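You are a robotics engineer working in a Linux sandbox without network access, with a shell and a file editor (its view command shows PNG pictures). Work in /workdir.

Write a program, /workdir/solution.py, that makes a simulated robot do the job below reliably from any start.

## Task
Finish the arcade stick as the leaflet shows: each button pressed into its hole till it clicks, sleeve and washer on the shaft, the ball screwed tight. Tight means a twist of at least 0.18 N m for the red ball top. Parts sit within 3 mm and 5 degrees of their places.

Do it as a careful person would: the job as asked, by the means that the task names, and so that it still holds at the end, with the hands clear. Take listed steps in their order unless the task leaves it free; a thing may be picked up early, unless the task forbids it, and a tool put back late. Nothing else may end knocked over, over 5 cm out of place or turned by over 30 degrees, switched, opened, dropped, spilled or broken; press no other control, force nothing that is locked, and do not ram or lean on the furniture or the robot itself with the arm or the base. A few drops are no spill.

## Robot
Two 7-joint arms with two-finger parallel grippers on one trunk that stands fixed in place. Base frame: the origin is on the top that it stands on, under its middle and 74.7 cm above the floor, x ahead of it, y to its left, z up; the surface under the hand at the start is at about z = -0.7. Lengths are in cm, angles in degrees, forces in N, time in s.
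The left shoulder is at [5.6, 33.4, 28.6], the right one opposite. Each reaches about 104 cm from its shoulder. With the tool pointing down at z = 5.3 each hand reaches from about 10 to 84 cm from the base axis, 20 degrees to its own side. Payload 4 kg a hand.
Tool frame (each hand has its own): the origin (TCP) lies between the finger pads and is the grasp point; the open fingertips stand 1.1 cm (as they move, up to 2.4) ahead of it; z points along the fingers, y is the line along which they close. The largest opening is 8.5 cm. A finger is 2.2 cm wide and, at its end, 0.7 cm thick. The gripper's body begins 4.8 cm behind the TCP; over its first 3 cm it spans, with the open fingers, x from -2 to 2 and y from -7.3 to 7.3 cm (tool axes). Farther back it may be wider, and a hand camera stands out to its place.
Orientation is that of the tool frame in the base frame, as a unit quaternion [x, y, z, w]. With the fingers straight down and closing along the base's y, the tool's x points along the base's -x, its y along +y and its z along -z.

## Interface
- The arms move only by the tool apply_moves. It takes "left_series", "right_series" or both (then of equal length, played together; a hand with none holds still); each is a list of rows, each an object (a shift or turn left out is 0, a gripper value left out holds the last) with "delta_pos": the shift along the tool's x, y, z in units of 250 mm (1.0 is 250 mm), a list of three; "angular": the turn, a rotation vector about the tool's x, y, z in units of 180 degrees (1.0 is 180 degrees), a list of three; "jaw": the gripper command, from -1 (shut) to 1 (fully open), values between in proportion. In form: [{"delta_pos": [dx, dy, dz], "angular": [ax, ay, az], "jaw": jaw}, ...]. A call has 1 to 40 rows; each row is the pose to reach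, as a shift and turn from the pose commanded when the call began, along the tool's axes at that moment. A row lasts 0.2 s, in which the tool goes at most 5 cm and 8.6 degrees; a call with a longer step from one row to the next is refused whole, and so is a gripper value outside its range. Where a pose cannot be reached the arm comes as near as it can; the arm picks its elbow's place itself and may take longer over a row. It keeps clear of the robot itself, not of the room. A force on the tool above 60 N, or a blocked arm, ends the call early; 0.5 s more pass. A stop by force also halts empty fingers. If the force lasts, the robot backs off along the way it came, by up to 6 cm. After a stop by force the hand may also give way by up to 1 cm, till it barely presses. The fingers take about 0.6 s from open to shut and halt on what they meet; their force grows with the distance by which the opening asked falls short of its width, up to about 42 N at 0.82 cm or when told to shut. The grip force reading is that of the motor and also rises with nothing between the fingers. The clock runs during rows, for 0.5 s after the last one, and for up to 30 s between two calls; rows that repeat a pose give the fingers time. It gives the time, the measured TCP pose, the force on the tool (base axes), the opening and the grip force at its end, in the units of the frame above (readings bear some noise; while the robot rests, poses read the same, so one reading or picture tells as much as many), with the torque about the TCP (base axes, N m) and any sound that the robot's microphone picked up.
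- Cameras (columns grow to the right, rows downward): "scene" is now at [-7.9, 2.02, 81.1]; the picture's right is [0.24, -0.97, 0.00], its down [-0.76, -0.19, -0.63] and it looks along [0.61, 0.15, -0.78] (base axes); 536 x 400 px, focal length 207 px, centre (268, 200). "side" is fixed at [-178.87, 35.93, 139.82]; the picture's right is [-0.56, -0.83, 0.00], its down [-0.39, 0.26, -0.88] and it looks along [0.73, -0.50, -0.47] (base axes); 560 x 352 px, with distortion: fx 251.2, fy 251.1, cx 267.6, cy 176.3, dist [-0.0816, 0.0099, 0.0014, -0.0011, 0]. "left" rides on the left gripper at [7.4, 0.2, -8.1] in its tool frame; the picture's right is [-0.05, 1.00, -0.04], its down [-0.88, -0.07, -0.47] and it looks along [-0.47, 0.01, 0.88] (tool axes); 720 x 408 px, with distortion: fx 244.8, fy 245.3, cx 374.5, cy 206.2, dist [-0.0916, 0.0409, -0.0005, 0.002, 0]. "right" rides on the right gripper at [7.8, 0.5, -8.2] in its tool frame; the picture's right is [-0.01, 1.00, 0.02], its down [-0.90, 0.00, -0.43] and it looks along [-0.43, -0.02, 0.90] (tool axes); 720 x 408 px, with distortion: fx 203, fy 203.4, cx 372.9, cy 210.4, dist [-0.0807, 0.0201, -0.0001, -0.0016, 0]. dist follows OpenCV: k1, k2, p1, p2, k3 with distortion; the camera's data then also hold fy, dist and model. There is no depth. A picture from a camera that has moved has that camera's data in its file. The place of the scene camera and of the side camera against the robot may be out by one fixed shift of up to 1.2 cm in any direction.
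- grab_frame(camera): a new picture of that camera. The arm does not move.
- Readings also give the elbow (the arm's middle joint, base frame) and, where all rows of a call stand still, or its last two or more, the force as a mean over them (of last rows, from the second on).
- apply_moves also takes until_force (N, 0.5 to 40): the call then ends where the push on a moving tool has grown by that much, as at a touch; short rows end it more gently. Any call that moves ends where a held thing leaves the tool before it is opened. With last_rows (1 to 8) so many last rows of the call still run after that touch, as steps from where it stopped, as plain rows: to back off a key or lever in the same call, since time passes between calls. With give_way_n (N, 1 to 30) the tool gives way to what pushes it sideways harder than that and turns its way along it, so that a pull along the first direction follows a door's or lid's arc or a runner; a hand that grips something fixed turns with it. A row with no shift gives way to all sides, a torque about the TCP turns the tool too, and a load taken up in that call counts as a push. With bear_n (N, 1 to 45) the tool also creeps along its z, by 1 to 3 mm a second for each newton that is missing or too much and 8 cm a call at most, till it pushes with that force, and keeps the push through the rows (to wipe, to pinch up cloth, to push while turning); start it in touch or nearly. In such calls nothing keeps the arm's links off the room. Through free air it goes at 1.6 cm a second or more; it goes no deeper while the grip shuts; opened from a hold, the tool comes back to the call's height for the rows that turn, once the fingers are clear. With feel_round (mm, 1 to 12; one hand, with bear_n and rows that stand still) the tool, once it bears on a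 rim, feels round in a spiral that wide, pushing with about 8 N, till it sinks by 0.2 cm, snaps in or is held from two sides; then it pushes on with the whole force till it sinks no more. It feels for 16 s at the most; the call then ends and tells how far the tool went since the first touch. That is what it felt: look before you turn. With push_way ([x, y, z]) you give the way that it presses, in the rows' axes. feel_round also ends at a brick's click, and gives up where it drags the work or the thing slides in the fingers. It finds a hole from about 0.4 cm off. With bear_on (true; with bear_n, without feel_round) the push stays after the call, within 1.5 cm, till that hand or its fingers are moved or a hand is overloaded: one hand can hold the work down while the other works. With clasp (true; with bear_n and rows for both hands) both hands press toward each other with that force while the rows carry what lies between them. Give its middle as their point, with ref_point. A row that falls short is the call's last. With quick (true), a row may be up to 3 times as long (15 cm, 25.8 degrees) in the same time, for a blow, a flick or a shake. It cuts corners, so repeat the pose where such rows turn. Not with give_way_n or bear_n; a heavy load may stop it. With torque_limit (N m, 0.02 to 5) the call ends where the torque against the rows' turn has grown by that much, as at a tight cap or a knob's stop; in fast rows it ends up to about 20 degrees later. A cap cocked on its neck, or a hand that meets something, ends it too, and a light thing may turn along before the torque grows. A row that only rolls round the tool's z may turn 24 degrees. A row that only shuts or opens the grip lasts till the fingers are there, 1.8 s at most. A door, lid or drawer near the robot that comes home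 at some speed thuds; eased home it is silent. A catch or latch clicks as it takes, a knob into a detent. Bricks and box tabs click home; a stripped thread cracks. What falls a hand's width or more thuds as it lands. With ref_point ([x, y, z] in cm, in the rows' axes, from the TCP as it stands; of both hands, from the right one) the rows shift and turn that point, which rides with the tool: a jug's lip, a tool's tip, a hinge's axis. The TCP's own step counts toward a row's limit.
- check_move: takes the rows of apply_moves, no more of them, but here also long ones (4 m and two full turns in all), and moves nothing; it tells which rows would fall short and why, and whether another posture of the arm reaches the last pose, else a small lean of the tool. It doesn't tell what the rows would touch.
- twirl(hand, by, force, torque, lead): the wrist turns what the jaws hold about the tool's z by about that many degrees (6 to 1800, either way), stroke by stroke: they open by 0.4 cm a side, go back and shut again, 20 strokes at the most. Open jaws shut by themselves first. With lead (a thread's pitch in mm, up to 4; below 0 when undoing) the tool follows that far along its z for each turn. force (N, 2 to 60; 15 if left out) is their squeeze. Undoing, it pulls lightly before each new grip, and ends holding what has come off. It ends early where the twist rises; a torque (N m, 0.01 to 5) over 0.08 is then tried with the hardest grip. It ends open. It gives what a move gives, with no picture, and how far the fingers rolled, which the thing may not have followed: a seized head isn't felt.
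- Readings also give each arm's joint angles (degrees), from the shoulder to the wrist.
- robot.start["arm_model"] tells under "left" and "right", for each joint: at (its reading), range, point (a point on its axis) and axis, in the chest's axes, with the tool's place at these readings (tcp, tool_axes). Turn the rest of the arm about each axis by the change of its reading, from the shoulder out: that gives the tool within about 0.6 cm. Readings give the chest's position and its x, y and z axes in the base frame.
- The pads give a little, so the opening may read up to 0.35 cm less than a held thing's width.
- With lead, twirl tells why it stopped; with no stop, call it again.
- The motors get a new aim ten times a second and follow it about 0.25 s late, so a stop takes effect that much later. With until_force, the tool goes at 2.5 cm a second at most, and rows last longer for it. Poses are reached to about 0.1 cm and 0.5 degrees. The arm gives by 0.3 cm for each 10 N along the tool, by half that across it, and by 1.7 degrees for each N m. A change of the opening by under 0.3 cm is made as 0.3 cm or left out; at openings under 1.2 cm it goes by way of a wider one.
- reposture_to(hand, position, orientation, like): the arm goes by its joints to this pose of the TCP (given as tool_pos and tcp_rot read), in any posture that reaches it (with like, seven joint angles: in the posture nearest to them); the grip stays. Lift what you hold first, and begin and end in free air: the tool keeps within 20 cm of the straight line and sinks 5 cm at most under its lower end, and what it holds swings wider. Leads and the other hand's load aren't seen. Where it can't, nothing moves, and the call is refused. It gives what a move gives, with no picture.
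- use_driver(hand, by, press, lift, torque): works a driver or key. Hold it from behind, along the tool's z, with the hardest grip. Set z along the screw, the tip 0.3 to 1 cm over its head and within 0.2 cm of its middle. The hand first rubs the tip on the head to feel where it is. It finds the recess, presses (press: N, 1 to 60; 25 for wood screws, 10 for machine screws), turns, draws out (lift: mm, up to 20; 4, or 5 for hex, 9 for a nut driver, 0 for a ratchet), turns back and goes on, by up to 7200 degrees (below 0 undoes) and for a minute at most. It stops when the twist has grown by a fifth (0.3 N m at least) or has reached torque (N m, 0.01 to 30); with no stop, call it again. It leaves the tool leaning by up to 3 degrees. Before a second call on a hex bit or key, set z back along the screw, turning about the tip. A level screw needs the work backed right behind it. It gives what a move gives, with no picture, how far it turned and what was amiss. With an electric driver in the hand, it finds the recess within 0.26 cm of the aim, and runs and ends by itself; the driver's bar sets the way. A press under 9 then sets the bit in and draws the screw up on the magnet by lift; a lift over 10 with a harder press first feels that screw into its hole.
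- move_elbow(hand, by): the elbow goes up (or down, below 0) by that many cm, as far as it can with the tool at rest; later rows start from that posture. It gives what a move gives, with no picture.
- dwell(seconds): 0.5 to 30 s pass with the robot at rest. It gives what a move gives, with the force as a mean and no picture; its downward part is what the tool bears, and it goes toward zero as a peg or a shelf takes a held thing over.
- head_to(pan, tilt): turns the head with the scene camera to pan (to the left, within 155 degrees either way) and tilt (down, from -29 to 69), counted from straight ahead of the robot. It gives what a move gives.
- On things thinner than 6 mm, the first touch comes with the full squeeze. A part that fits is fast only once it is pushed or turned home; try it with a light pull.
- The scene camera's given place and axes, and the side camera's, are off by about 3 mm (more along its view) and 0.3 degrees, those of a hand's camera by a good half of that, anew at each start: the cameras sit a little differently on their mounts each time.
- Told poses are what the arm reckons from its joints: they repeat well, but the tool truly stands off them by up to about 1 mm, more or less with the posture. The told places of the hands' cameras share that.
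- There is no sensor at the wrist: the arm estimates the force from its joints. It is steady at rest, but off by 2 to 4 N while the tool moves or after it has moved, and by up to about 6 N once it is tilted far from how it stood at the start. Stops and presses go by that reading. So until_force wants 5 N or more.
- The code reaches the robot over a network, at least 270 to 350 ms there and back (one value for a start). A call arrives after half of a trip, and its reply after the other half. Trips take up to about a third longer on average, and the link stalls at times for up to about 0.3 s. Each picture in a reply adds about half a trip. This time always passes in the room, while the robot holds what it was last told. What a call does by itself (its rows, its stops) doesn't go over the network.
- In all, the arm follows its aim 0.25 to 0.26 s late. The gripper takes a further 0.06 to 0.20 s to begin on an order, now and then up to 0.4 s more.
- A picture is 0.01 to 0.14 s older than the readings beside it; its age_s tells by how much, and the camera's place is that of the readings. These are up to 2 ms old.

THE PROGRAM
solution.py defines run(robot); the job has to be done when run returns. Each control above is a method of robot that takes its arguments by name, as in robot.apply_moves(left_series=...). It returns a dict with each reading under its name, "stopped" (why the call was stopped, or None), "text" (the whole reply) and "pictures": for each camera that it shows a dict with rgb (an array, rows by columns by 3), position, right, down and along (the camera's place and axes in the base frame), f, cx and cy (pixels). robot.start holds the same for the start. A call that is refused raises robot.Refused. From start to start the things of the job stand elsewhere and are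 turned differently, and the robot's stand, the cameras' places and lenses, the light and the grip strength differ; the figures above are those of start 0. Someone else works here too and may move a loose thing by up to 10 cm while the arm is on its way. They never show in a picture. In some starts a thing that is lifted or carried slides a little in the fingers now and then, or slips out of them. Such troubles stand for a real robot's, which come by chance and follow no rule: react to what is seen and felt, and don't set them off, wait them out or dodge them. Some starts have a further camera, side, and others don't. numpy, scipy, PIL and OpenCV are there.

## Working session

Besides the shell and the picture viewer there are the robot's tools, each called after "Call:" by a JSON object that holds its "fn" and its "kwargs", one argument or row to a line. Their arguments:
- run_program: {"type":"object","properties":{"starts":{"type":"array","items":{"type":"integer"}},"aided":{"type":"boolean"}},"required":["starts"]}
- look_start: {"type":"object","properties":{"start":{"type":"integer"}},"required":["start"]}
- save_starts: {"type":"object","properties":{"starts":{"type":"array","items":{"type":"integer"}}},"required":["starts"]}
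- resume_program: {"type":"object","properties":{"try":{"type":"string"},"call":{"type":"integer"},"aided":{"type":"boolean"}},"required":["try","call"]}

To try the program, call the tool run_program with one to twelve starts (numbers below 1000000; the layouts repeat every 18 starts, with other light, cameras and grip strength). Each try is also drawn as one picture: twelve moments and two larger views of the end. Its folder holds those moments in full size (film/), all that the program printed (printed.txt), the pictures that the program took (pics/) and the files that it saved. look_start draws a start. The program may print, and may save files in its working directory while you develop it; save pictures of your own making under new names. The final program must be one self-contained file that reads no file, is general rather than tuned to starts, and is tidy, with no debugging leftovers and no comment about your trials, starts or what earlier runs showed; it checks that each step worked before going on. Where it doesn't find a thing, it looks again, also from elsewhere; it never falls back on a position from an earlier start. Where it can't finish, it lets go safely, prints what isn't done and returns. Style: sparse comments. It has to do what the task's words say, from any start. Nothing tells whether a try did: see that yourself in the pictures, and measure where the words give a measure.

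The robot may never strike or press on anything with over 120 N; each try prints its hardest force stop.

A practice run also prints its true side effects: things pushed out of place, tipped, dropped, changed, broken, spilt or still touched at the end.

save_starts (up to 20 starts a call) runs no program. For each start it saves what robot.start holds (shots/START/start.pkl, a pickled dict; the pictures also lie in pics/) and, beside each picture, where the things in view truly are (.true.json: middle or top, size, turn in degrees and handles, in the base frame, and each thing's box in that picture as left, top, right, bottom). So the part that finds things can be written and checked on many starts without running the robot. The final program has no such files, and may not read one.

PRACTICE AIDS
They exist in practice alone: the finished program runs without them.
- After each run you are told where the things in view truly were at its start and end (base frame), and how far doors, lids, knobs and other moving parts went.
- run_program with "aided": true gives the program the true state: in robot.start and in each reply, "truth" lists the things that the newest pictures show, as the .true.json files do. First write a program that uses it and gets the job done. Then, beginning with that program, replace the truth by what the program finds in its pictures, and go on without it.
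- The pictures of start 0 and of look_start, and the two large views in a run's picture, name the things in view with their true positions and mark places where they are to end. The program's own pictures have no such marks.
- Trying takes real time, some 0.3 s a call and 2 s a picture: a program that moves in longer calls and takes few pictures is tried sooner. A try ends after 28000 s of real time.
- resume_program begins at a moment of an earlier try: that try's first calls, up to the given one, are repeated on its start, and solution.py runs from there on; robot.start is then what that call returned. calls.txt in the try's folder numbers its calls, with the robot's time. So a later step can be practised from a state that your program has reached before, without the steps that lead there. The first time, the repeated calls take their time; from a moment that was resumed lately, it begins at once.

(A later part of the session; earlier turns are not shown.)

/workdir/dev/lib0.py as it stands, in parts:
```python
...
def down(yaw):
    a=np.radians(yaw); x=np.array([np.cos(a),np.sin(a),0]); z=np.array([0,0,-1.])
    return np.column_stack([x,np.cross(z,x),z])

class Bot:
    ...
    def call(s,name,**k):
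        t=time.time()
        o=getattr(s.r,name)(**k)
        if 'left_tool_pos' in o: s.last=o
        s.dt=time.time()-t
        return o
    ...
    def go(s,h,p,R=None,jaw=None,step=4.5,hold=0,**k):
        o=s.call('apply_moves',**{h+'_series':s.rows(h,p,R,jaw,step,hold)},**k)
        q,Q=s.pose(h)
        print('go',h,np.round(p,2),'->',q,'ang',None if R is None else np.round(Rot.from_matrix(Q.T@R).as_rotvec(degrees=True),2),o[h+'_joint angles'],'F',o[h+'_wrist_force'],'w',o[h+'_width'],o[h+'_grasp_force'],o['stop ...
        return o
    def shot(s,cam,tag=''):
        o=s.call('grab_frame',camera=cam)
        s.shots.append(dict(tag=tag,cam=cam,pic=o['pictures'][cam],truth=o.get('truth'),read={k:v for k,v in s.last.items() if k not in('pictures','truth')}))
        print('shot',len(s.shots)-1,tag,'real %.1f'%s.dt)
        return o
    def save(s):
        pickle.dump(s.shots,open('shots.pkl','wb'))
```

View /workdir/runs/003_start4/film.png

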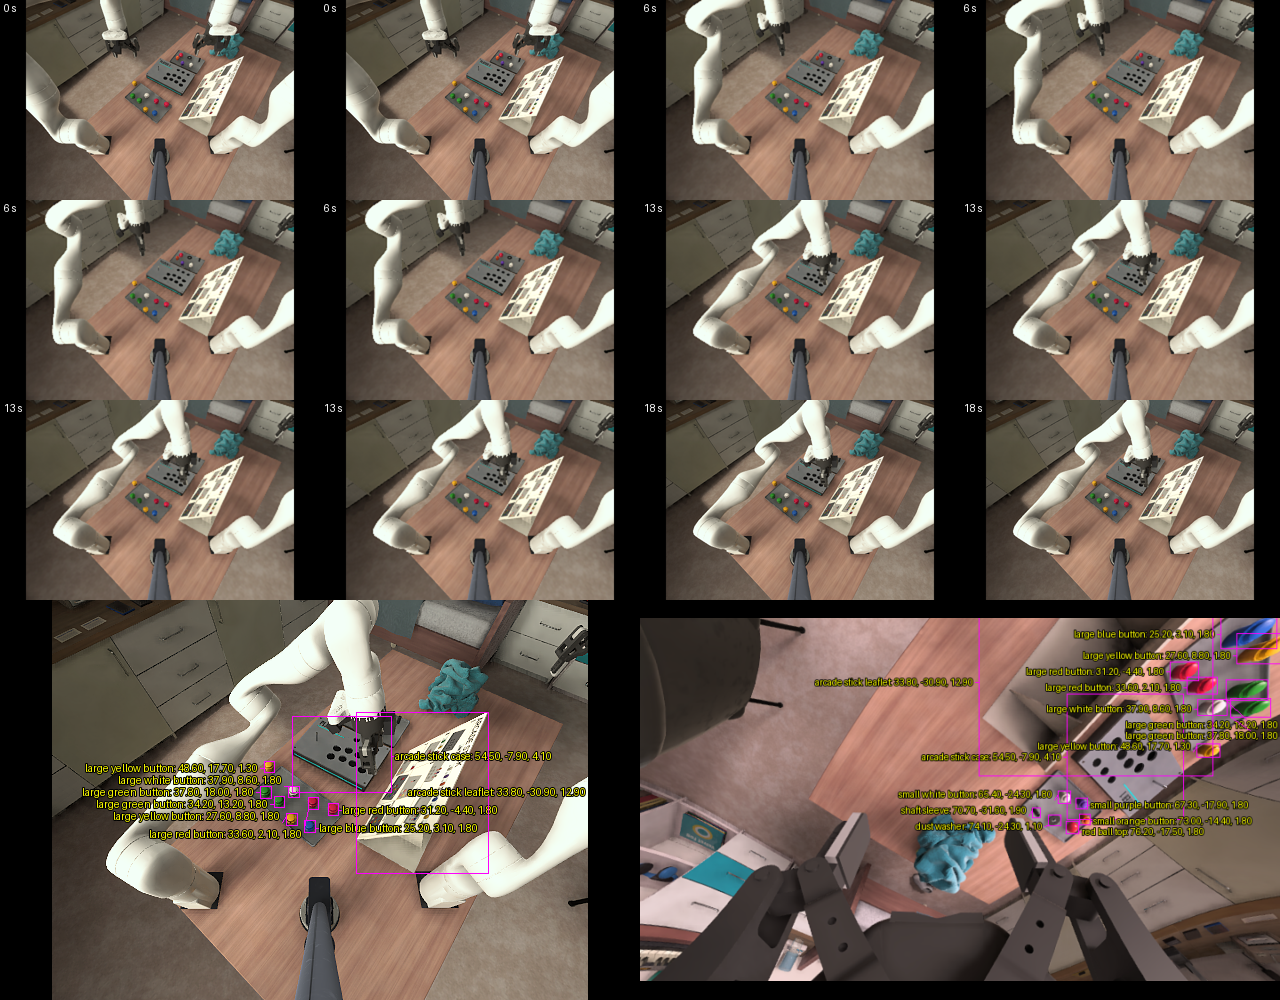

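```bash
cd /workdir; cat >> dev/lib0.py <<'E'
    def fk(s,h,q):
        m=s.r.start['arm_model'][h]
        p=np.array(m['tcp'],float); R=np.array(m['tool_axes'],float).T
        for i in range(6,-1,-1):
            Q=Rot.from_rotvec(np.array(m['axis'][i])*np.radians(q[i]-m['at'][i])).as_matrix()
            c=np.array(m['point'][i]); p=c+Q@(p-c); R=Q@R
        return p+np.array(s.r.start['chest position']),R
    def ik(s,h,p,R):
        from scipy.optimize import least_squares
        m=s.r.start['arm_model'][h]; rg=np.array(m['range'])
        b=np.degrees(np.arctan2(p[1]-m['point'][0][1],p[0]-m['point'][0][0]))
        best=None
        for j7 in(-100,0,100):
            def res(q):
                P,Q=s.fk(h,q)
                return np.r_[P-p,Rot.from_matrix(Q.T@R).as_rotvec(degrees=True),q[2]*.003]
            r=least_squares(res,[-b,25,0,85,0,70,j7],bounds=(rg[:,0]+3,rg[:,1]-3))
            if best is None or r.cost<best.cost: best=r
        return best.x,best.cost
    def post(s,h,p,R):
        q,c=s.ik(h,np.array(p,float),R)
        try:
            o=s.call('reposture_to',hand=h,position=[float(v) for v in p],orientation=list(Rot.from_matrix(R).as_quat()),like=list(q))
            print('post',h,np.round(p,1),np.round(q),round(c,3),'->',o[h+'_tool_pos'],o[h+'_joint angles'],o['stopped'],'t',o['time'],'real %.1f'%s.dt)
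        except s.r.Refused as e:
            print('refused',np.round(q),c,e)
E
cat dev/lib0.py > solution.py; cat >> solution.py <<'E'

def run(robot):
    b=Bot(robot)
    T={t['name']:t for t in robot.start['truth']}
    L=T['arcade stick leaflet']; c=np.array(L['centre']); a=L['yaw']-90
    n=np.array([np.cos(np.radians(a)),np.sin(np.radians(a)),0]); t=np.cross([0,0,1],n)
    b.post('right',[55,-55,36],down(-20))
    R=down(a)@Rot.from_euler('y',-25,degrees=True).as_matrix()
    N=n*np.cos(np.radians(30))+np.array([0,0,.5]); U=np.cross(N,t)
    cam=np.array([7.4,0,-8.1])
    b.post('left',[52,5,30],down(a))
    for du,dt,dist in [(6,0,28),(10,-12,17),(10,0,17),(10,12,17),(0,12,17),(0,0,17),(0,-12,17)]:
        b.go('left',c+N*dist+U*du+t*dt-R@cam,R)
        o=b.shot('left')
    b.go('left',[54,-8,16],down(a)); b.shot('left')
    b.go('left',[54,-8,11],down(a)); b.shot('left')
    b.go('left',[35,10,12],down(a)); b.shot('left')
    c=np.array([48.6,17.7,1.3])
    R=down(a)@Rot.from_euler('y',-45,degrees=True).as_matrix()
    b.go('left',c+[0,0,9],down(a)); b.shot('left')
    b.go('left',c+[0,0,1.5],down(a)); b.shot('left')
    b.go('left',c+[0,0,2],R); b.shot('left')
    b.go('left',c+[0,0,9],down(a))
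    R=down(a-180)@Rot.from_euler('y',35,degrees=True).as_matrix()
    b.go('left',c+[0,0,9],down(a-90))
    R=down(a-90)@Rot.from_euler('y',-30,degrees=True).as_matrix()
    b.go('left',c+[0,0,1.5],R); b.shot('left')
    b.go('left',c+[0,0,20],down(0))
    b.go('right',[70,-25,22],down(0)); b.shot('right')
    b.go('right',[70,-25,10],down(0)); b.shot('right')
    for nm in ['shaft sleeve','dust washer','red ball top']:
        c=np.array(T[nm]['centre']); c[2]=7
        b.go('right',c,down(-35)); b.shot('right')
        c[2]=5.8
        b.go('right',c+[4,-3,0],down(-35)@Rot.from_euler('y',-25,degrees=True).as_matrix()); b.shot('right')
    b.go('right',[70,-25,20],down(0))
    print(o['text'])
    b.save()
E
```

```text
(no output)
```

Call:
{"fn": "run_program", "kwargs": {
  "starts": [4],
  "aided": true
}}

```text
start 4: the program ran to its end; ended at 85 s after 50 calls; force stops 0; side effects: none; picture: runs/004_start4/film.png
truly, at the start (base frame, cm): arcade stick case middle [54.5, -7.9, 4.1], turned -123.0 degrees; shaft sleeve middle [70.7, -31.6, 1.9], turned 163.0 degrees; dust washer middle [74.1, -24.3, 1.1], turned -57.0 degrees; large red button middle [31.2, -4.4, 1.8], turned -77.0 degrees; large yellow button middle [27.6, 8.8, 1.8], turned 146.0 degrees; large green button middle [34.2, 13.2, 1.8], turned -101.0 degrees; large blue button middle [25.2, 3.1, 1.8], turned 166.0 degrees; large white button middle [37.9, 8.6, 1.8], turned 66.0 degrees; large red button middle [33.6, 2.1, 1.8], turned 156.0 degrees; large yellow button middle [48.6, 17.7, 1.3], turned 173.0 degrees; large green button middle [37.8, 18.0, 1.8], turned 119.0 degrees; small orange button middle [73.0, -14.4, 1.8], turned 33.0 degrees; small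 purple button middle [67.3, -17.9, 1.8], turned 80.0 degrees; small white button middle [65.4, -24.3, 1.8], turned -69.0 degrees; red ball top middle [76.2, -17.5, 1.8], turned 2.0 degrees; arcade stick leaflet middle [33.8, -30.9, 12.9], turned 147.0 degrees
truly, at the end (base frame, cm): arcade stick case middle [54.5, -7.9, 4.1], turned -123.0 degrees; shaft sleeve middle [70.7, -31.6, 1.9], turned 163.0 degrees; dust washer middle [74.1, -24.3, 1.1], turned -57.0 degrees; large red button middle [31.2, -4.4, 1.8], turned -77.0 degrees; large yellow button middle [27.6, 8.8, 1.8], turned 146.0 degrees; large green button middle [34.2, 13.2, 1.8], turned -101.0 degrees; large blue button middle [25.2, 3.1, 1.8], turned 166.0 degrees; large white button middle [37.9, 8.6, 1.8], turned 66.0 degrees; large red button middle [33.6, 2.1, 1.8], turned 156.0 degrees; large yellow button middle [48.6, 17.7, 1.3], turned 173.0 degrees; large green button middle [37.8, 18.0, 1.8], turned 119.0 degrees; small orange button middle [73.0, -14.4, 1.8], turned 33.0 degrees; small purple button middle [67.3, -17.9, 1.8], turned 80.0 degrees; small white button middle [65.4, -24.3, 1.8], turned -69.0 degrees; red ball top middle [76.2, -17.5, 1.8], turned 2.0 degrees; stick parts tray middle [70.9, -22.3, 0.6], turned 147.0 degrees
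 67.7, -36.6] F [2.1, -0.4, -1.0] w 8.5 0.0 None t 53.0 real 1.5 []
shot 12  real 0.9
go left [48.6 17.7 10.3] -> [48.57 17.72 10.31] ang [ 0.26  0.01 -0.03] [26.3, 33.3, 9.9, 102.7, -7.8, 44.4, -69.5] F [-0.2, -0.1, -0.7] w 8.5 0.0 None t 55.7 real 1.6 []
go left [48.6 17.7 10.3] -> [48.64 17.77 10.3 ] ang [-0.22  0.07  0.12] [10.0, 34.6, -14.3, 101.6, 11.7, 45.2, 2.7] F [0.4, 0.1, -1.4] w 8.5 0.2 None t 59.0 real 2.3 []
go left [48.6 17.7  2.8] -> [48.55 17.55  2.82] ang [ 0.11 -0.07 -0.22] [18.3, 60.3, -9.9, 70.1, 12.3, 80.4, 2.3] F [-0.3, -0.8, -0.6] w 8.5 0.1 None t 60.6 real 1.3 []
shot 13  real 0.9
go left [48.6 17.7 21.3] -> [48.58 17.79 21.31] ang [ 0.   -0.11  0.23] [15.5, 24.7, -5.8, 93.2, 2.8, 62.2, -22.3] F [0.8, -0.3, -1.0] w 8.5 0.1 None t 63.1 real 1.7 []
go right [ 70 -25  22] -> [ 70.17 -25.24  22.04] ang [ 0.23  0.   -0.23] [5.2, 52.5, -5.5, 40.1, 4.5, 87.6, -8.9] F [0.6, 0.7, -1.4] w 8.5 0.0 None t 66.6 real 2.4 []
shot 14  real 0.9
go right [ 70 -25  10] -> [ 69.97 -24.93   9.93] ang [ 0.23  0.   -0.23] [5.2, 56.6, -5.1, 53.9, 4.7, 69.7, -9.8] F [0.6, -0.2, -0.7] w 8.5 0.0 None t 69.3 real 1.6 []
shot 15  real 0.7
go right [ 70.7 -31.6   7. ] -> [ 70.8  -31.52   6.93] ang [-0.15  0.29  0.09] [1.8, 58.8, 2.1, 54.6, -2.4, 66.8, -34.7] F [0.5, 1.0, -0.3] w 8.5 0.1 None t 71.6 real 1.4 []
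shot 16  real 0.8
go right [ 74.7 -34.6   5.8] -> [ 72.9  -33.27   6.28] ang [ -0.23 -11.05   0.34] [-3.7, 82.8, 0.1, 2.6, -7.7, 106.2, -32.4] F [-1.2, 1.1, -0.1] w 8.5 0.0 None t 74.0 real 1.6 []
shot 17  real 0.7
go right [ 74.1 -24.3   7. ] -> [ 74.09 -24.3    7.01] ang [ 0.03  0.11 -0.17] [9.8, 65.5, 9.0, 39.4, -8.5, 75.6, -39.0] F [-1.3, -0.6, -1.4] w 8.5 0.1 None t 76.4 real 1.5 []
shot 18  real 0.7
go right [ 78.1 -27.3   5.8] -> [ 75.34 -25.31   6.58] ang [  0.   -17.2   -0.24] [4.2, 82.2, 9.0, 2.0, -13.9, 101.9, -39.9] F [0.3, 1.5, 1.1] w 8.5 0.0 None t 78.6 real 1.5 []
shot 19  real 0.8
go right [ 76.2 -17.5   7. ] -> [ 76.17 -17.61   7.03] ang [-0.01  0.36 -0.17] [13.8, 74.5, 11.4, 18.7, -11.2, 87.4, -45.3] F [-0.2, -0.1, 0.6] w 8.5 0.1 None t 80.5 real 1.2 []
shot 20  real 0.7
go right [ 80.2 -20.5   5.8] -> [ 76.39 -17.91   6.86] ang [ -0.23 -22.14   0.37] [11.6, 81.5, 27.7, 2.2, -29.9, 98.3, -45.6] F [2.3, -0.5, -0.8] w 8.5 0.0 None t 82.7 real 1.6 []
shot 21  real 0.8
go right [ 70 -25  20] -> [ 69.94 -24.96  20.02] ang [-0.11  0.11 -0.11] [17.5, 53.6, 31.4, 44.9, -24.9, 86.3, 4.0] F [1.6, 2.1, -1.0] w 8.5 0.1 None t 85.3 real 1.9 []
taken
```

```bash
cd /workdir; head -34 runs/004_start4/printed.txt | cut -c1-250; cat > dev/mont.py <<'E'
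import sys,pickle,cv2,numpy as np
def mont(ims,cols,path):
    h=max(i.shape[0] for i in ims); w=max(i.shape[1] for i in ims)
    rows=(len(ims)+cols-1)//cols
    M=np.zeros((rows*h,cols*w,3),np.uint8)
    for k,i in enumerate(ims):
        if i.ndim==2: i=np.dstack([i]*3)
        M[k//cols*h:k//cols*h+i.shape[0],k%cols*w:k%cols*w+i.shape[1]]=i
    cv2.imwrite(path,M[:,:,::-1])
if __name__=='__main__':
    S=pickle.load(open(sys.argv[1]+'/shots.pkl','rb'))
    sc=float(sys.argv[2]); cols=int(sys.argv[3]); out=sys.argv[4]
    mont([cv2.resize(S[int(i)]['pic']['rgb'],None,fx=sc,fy=sc,interpolation=cv2.INTER_CUBIC) for i in sys.argv[5:]],cols,'tmp/'+out+'.png')
E
python3 dev/mont.py runs/004_start4 1 2 a 0 1 2 3 4 5; python3 dev/mont.py runs/004_start4 1 2 b 7 8 9 10 11 12 13 14;  python3 dev/mont.py runs/004_start4 1 2 c 15 16 17 18 19 20
```

```text
post right [ 55 -55  36] [-24.  32.  -0.  53.  -0.  95.   4.] 0.0 -> [54.97, -55.02, 35.96] [-25.3, 32.2, -1.8, 52.9, 0.7, 94.9, 4.1] None t 8.0 real 4.6
post left [52  5 30] [ 31.  32.  -0.  63.   0.  84. -88.] 0.0 -> [52.0, 4.98, 29.98] [32.3, 32.6, 2.0, 63.0, -1.1, 84.6, -87.4] None t 20.9 real 7.5
go left [ 39.86 -21.57  27.88] -> [ 39.83 -21.7   27.86] ang [ 0.18 -0.2  -0.08] [43.2, 43.3, -8.7, 53.3, -18.2, 77.0, -103.2] F [0.7, 1.2, -2.7] w 8.5 0.1 None t 23.3 real 1.6 []
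shot 0  real 0.9
go left [ 43.64 -37.78  25.85] -> [ 42.23 -31.55  26.65] ang [0.3  0.24 0.27] [50.8, 68.4, -5.2, 2.2, -18.9, 99.9, -114.5] F [2.1, 0.5, -0.6] w 8.5 0.2 None t 26.0 real 1.6 []
shot 1  real 0.9
go left [ 33.58 -31.24  25.85] -> [ 33.59 -31.23  25.85] ang [ 0.21  0.23 -0.13] [54.8, 49.9, -5.8, 43.7, -18.7, 76.0, -112.1] F [1.4, -0.8, -1.9] w 8.5 0.1 None t 28.6 real 1.5 []
shot 2  real 0.8
go left [ 23.51 -24.71  25.85] -> [ 23.59 -24.72  25.83] ang [-0.21 -0.14  0.06] [57.7, 33.7, -7.5, 74.7, -20.0, 60.5, -112.2] F [1.5, 0.4, -0.8] w 8.5 0.0 None t 31.3 real 1.5 []
shot 3  real 0.8
go left [ 26.24 -20.51  17.19] -> [ 26.27 -20.54  17.18] ang [-0.24  0.12 -0.04] [51.2, 36.4, -9.5, 87.7, -23.2, 47.8, -100.8] F [1.7, 0.3, -1.4] w 8.5 0.1 None t 33.4 real 1.1 []
shot 4  real 0.7
go left [ 36.3  -27.05  17.19] -> [ 36.26 -27.01  17.29] ang [ 0.42 -0.34  0.03] [50.1, 49.6, -6.1, 60.2, -20.7, 62.4, -102.4] F [1.3, 0.9, -2.1] w 8.5 0.1 None t 36.1 real 1.6 []
shot 5  real 0.7
go left [ 46.37 -33.58  17.19] -> [ 45.09 -32.76  17.18] ang [0.22 0.08 0.13] [49.7, 76.1, -3.1, 2.0, -21.0, 93.6, -110.2] F [2.1, 0.6, -1.0] w 8.5 0.1 None t 38.6 real 1.5 []
shot 6  real 0.7
go left [54 -8 16] -> [54.13 -7.99 15.98] ang [ 0.19  0.37 -0.38] [45.5, 51.1, 13.3, 54.3, -11.1, 75.4, -90.9] F [0.6, -1.6, -1.5] w 8.5 0.1 None t 41.5 real 1.8 []
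shot 7  real 0.8
go left [54 -8 11] -> [53.95 -8.04 11.04] ang [-0.15 -0.21  0.13] [46.2, 53.8, 13.3, 58.2, -11.3, 69.2, -91.3] F [1.4, 0.9, -1.7] w 8.5 0.1 None t 43.3 real 1.0 []
shot 8  real 0.7
go left [35 10 12] -> [35.08  9.99 11.99] ang [-0.15 -0.21  0.23] [49.0, 23.9, 14.1, 116.8, -8.4, 40.3, -86.8] F [-0.2, -0.2, -1.4] w 8.5 0.0 None t 46.6 real 2.0 []
shot 9  real 0.8
go left [48.6 17.7 10.3] -> [48.68 17.68 10.23] ang [0.15 0.21 0.13] [28.5, 33.8, 13.4, 102.3, -10.8, 45.0, -66.7] F [0.1, -0.4, -1.1] w 8.5 0.1 None t 48.9 real 1.3 []
shot 10  real 0.7
go left [48.6 17.7  2.8] -> [48.61 17.71  2.84] ang [ 0.05  0.16 -0.38] [26.8, 41.8, 11.0, 105.3, -13.4, 34.2, -64.1] F [2.5, 0.1, -1.1] w 8.5 0.1 None t 50.6 real 1.0 []
shot 11  real 0.7
go left [48.6 17.7  3.3] -> [48.58 17.66  3.27] ang [-0.28 -0.18 -0.04] [-9.1, 59.5, -10.3, 84.5, -28.9, 67.7, -36.6] F [2.1, -0.4, -1.0] w 8.5 0.0 None t 53.0 real 1.5 []
shot 12  real 0.9
go left [48.6 17.7 10.3] -> [48.57 17.72 10.31] ang [ 0.26  0.01 -0.03] [26.3, 33.3, 9.9, 102.7, -7.8, 44.4, -69.5] F [-0.2, -0.1, -0.7] w 8.5 0.0 None t 55.7 real 1.6 []
go left [48.6 17.7 10.3] -> [48.64 17.77 10.3 ] ang [-0.22  0.07  0.12] [10.0, 34.6, -14.3, 101.6, 11.7, 45.2, 2.7] F [0.4, 0.1, -1.4] w 8.5 0.2 None t 59.0 real 2.3 []
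go left [48.6 17.7  2.8] -> [48.55 17.55  2.82] ang [ 0.11 -0.07 -0.22] [18.3, 60.3, -9.9, 70.1, 12.3, 80.4, 2.3] F [-0.3, -0.8, -0.6] w 8.5 0.1 None t 60.6 real 1.3 []
shot 13  real 0.9
go left [48.6 17.7 21.3] -> [48.58 17.79 21.31] ang [ 0.   -0.11  0.23] [15.5, 24.7, -5.8, 93.2, 2.8, 62.2, -22.3] F [0.8, -0.3, -1.0] w 8.5 0.1 None t 63.1 real 1.7 []
go right [ 70 -25  22] -> [ 70.17 -25.24  22.04] ang [ 0.23  0.   -0.23] [5.2, 52.5, -5.5, 40.1, 4.5, 87.6, -8.9] F [0.6, 0.7, -1.4] w 8.5 0.0 None t 66.6 real 2.4 []
```

View /workdir/tmp/a.png

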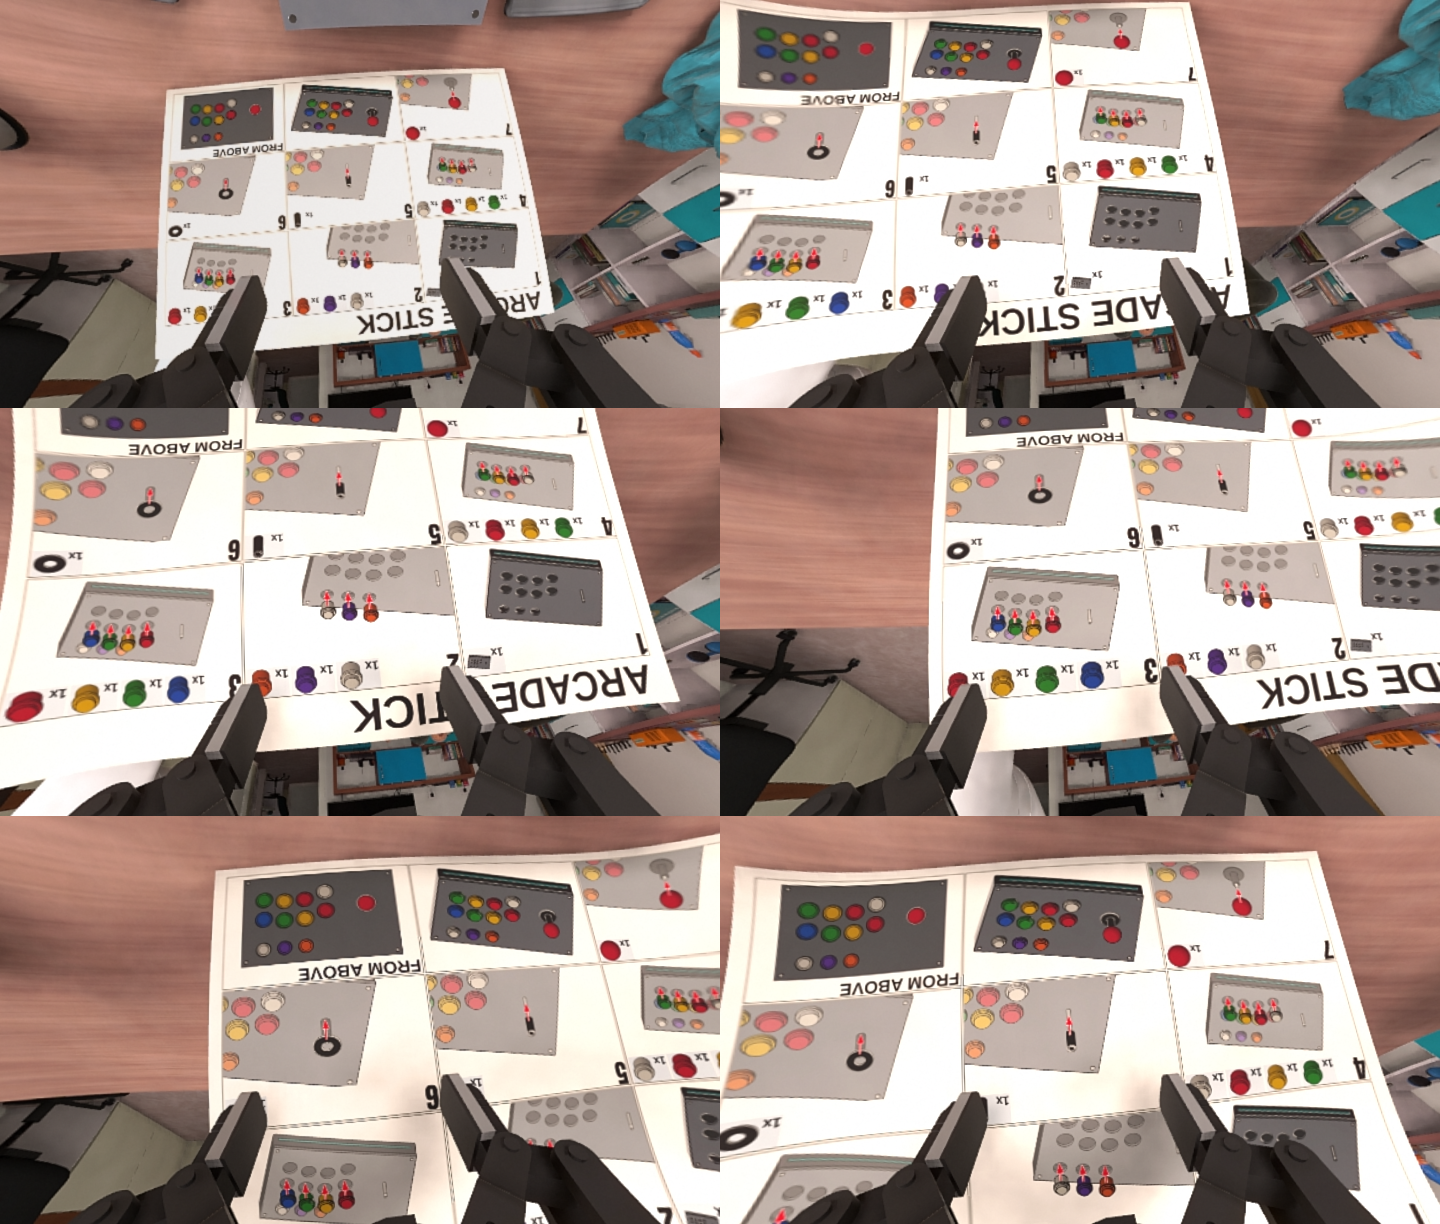

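View /workdir/tmp/b.png

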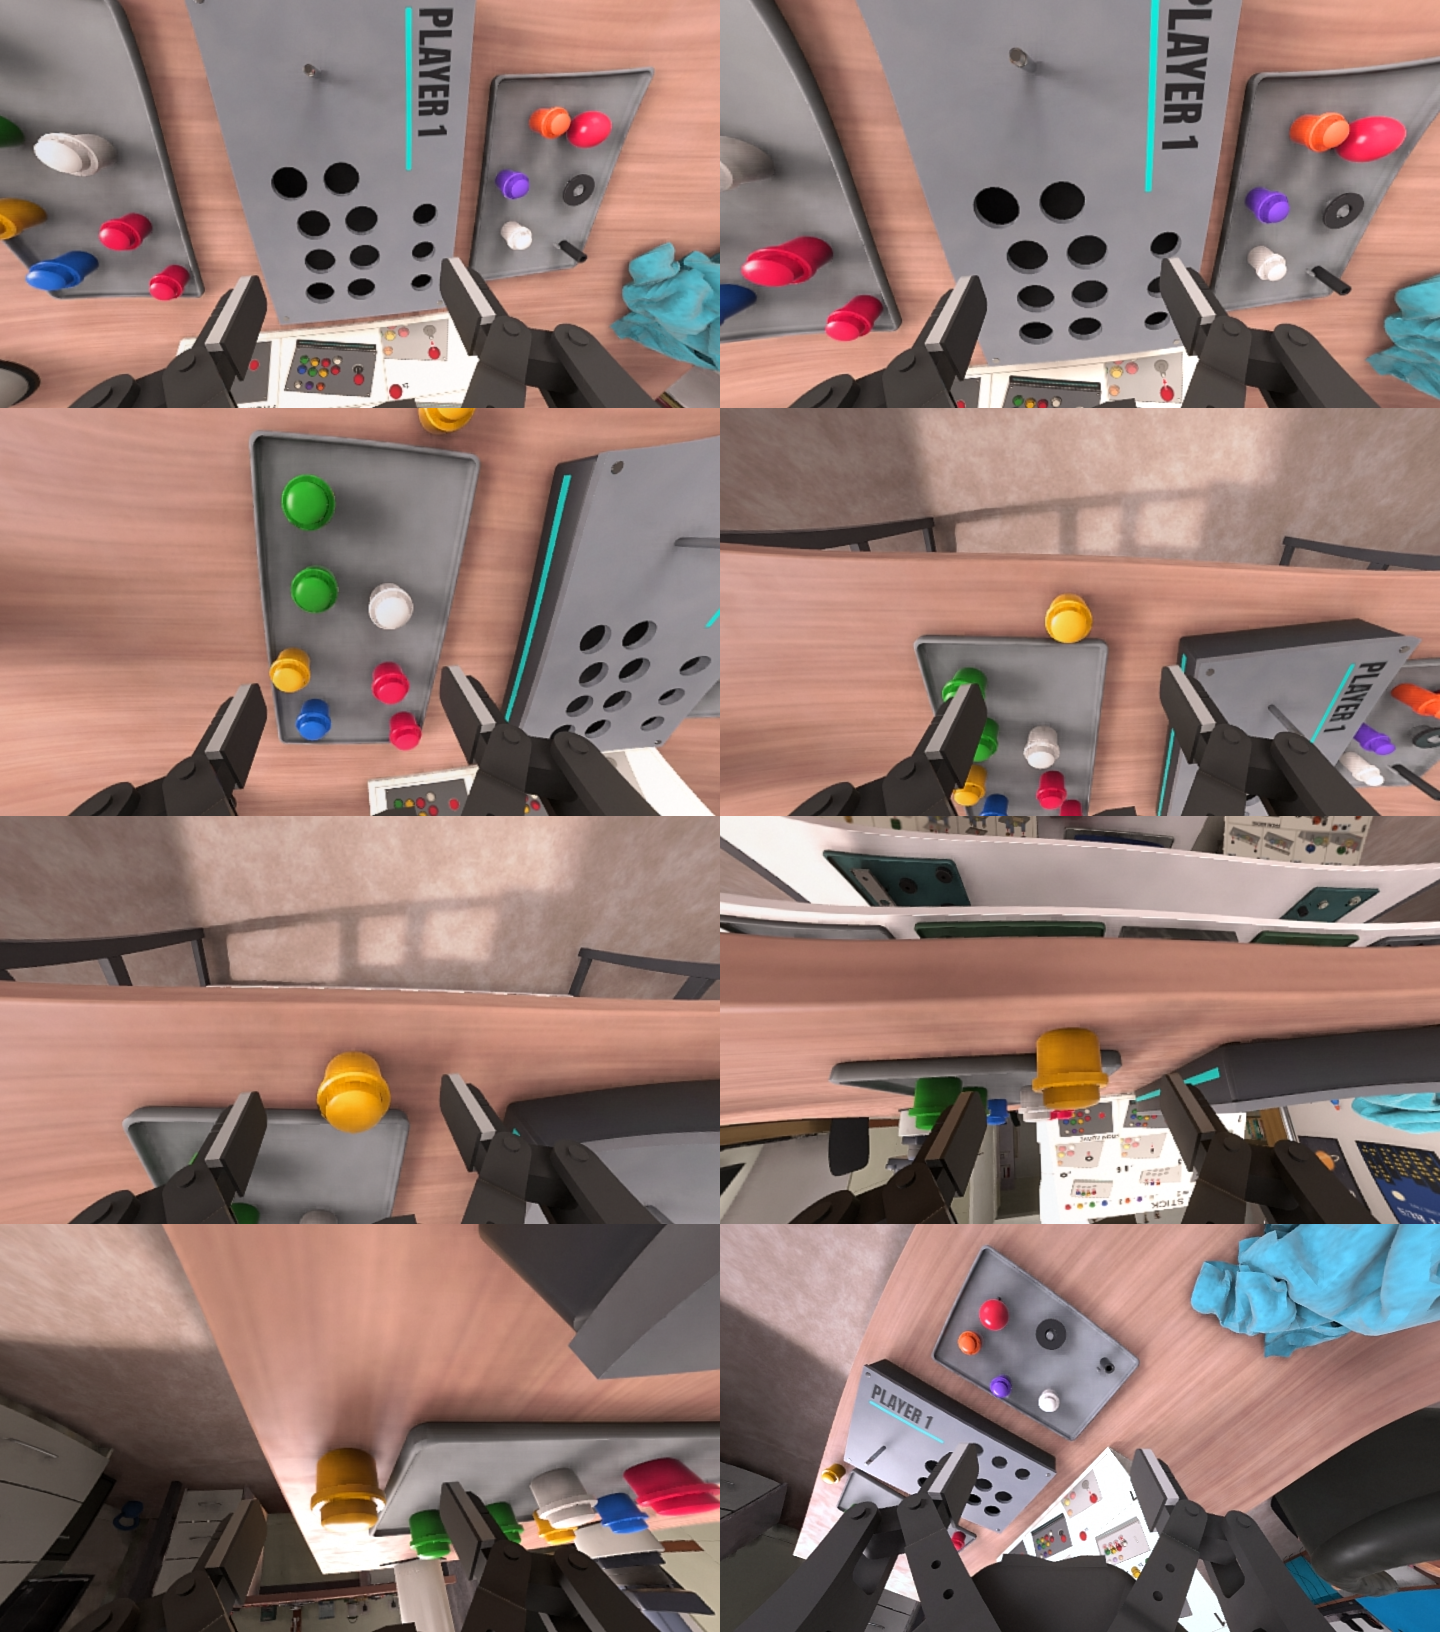

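View /workdir/tmp/c.png

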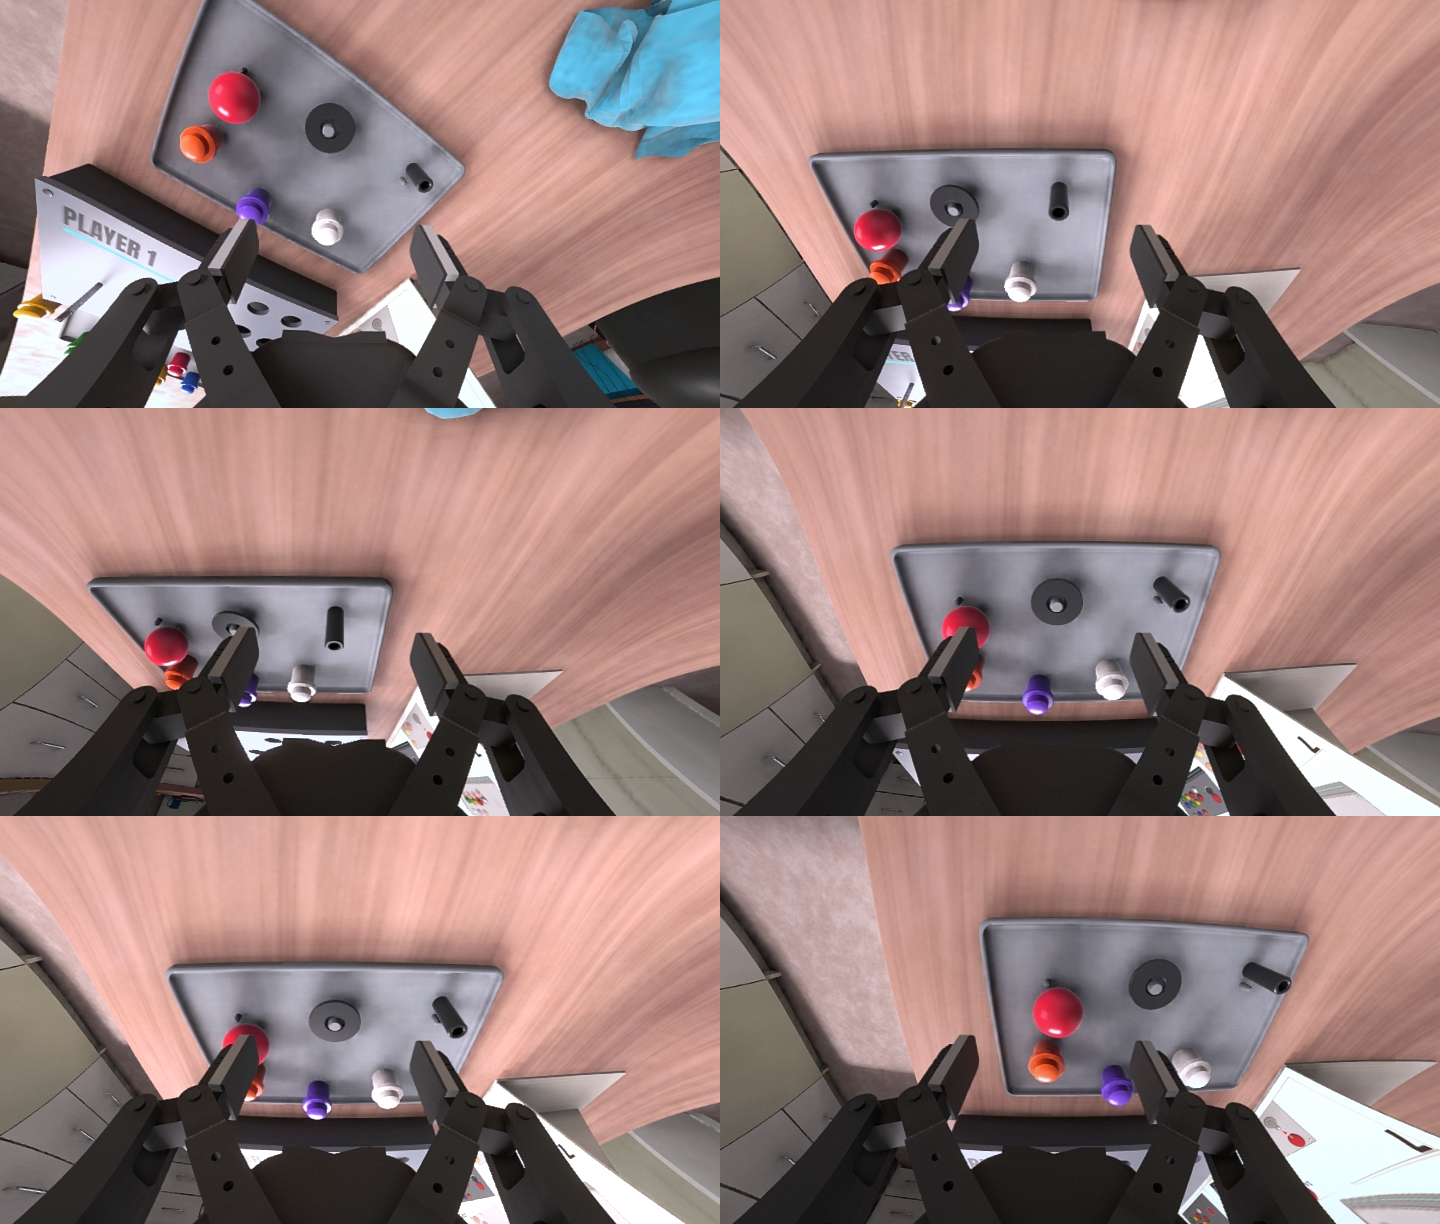

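```bash
cd /workdir; cat > dev/cam.py <<'E'
import numpy as np, cv2
class Cam:
    def __init__(s,pic):
        s.rgb=np.ascontiguousarray(pic['rgb']); s.pos=np.array(pic['position'],float)
        u,_,v=np.linalg.svd(np.array([pic['right'],pic['down'],pic['along']],float)); s.R=u@v
        s.f=np.array([pic['f'],pic.get('fy',pic['f'])]); s.c=np.array([pic['cx'],pic['cy']])
        s.dist=np.array(pic.get('dist',np.zeros(5)),float)
    def bend(s,x,y):
        k1,k2,p1,p2,k3=s.dist; r=x*x+y*y; g=1+r*(k1+r*(k2+r*k3))
        return np.stack([x*g+2*p1*x*y+p2*(r+2*x*x), y*g+p1*(r+2*y*y)+2*p2*x*y],-1)
    def px(s,P):
        q=(np.asarray(P,float)-s.pos)@s.R.T; z=np.maximum(q[...,2],1e-3)
        return s.bend(q[...,0]/z,q[...,1]/z)*s.f+s.c
    def ray(s,uv):
        t=(np.asarray(uv,float)-s.c)/s.f; x=t.copy()
        for _ in range(40): x=x+0.6*(t-s.bend(x[...,0],x[...,1]))
        d=np.concatenate([x,np.ones(x.shape[:-1]+(1,))],-1)@s.R
        return d/np.linalg.norm(d,axis=-1,keepdims=True)
    def on(s,uv,z):
        d=s.ray(uv); return s.pos+d*((z-s.pos[2])/d[...,2])[...,None]
    def sample(s,P,interp=cv2.INTER_LINEAR):
        uv=np.clip(s.px(P),-1e4,1e4).astype(np.float32)
        return cv2.remap(s.rgb,uv[...,0],uv[...,1],interp)
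def tri(cams,uvs):
    A=np.zeros((3,3)); b=np.zeros(3)
    for c,u in zip(cams,uvs):
        d=c.ray(u); M=np.eye(3)-np.outer(d,d); A+=M; b+=M@c.pos
    return np.linalg.solve(A,b)
E
cat > tmp/z.py <<'E'
import sys; sys.path.insert(0,'dev')
from cam import *; from mont import mont; import pickle
S=pickle.load(open('runs/004_start4/shots.pkl','rb'))
def crop(i,u,v,r=55,k=4):
    im=S[i]['pic']['rgb']; c=cv2.getRectSubPix(im,(2*r,2*r),(u,v)); return cv2.resize(c,None,fx=k,fy=k,interpolation=cv2.INTER_CUBIC)
g=lambda a:(255*(a/255.)**.6).astype(np.uint8)
mont([crop(12,350,252),crop(13,348,265),crop(11,353,276),g(crop(19,335,205)),g(crop(17,335,220)),g(crop(20,335,190)),g(crop(20,545,160)),crop(10,570,312),g(crop(15,235,95))],3,'tmp/a.png')
mont([cv2.resize(S[5]['pic']['rgb'][::-1,::-1][60:400,60:],None,fx=2.2,fy=2.2,interpolation=cv2.INTER_CUBIC),cv2.resize(S[2]['pic']['rgb'][::-1,::-1][60:400,60:],None,fx=2.2,fy=2.2,interpolation=cv2.INTER_CUBIC)],1,'tmp/b.png')
E
python3 tmp/z.py
```

```text
(no output)
```

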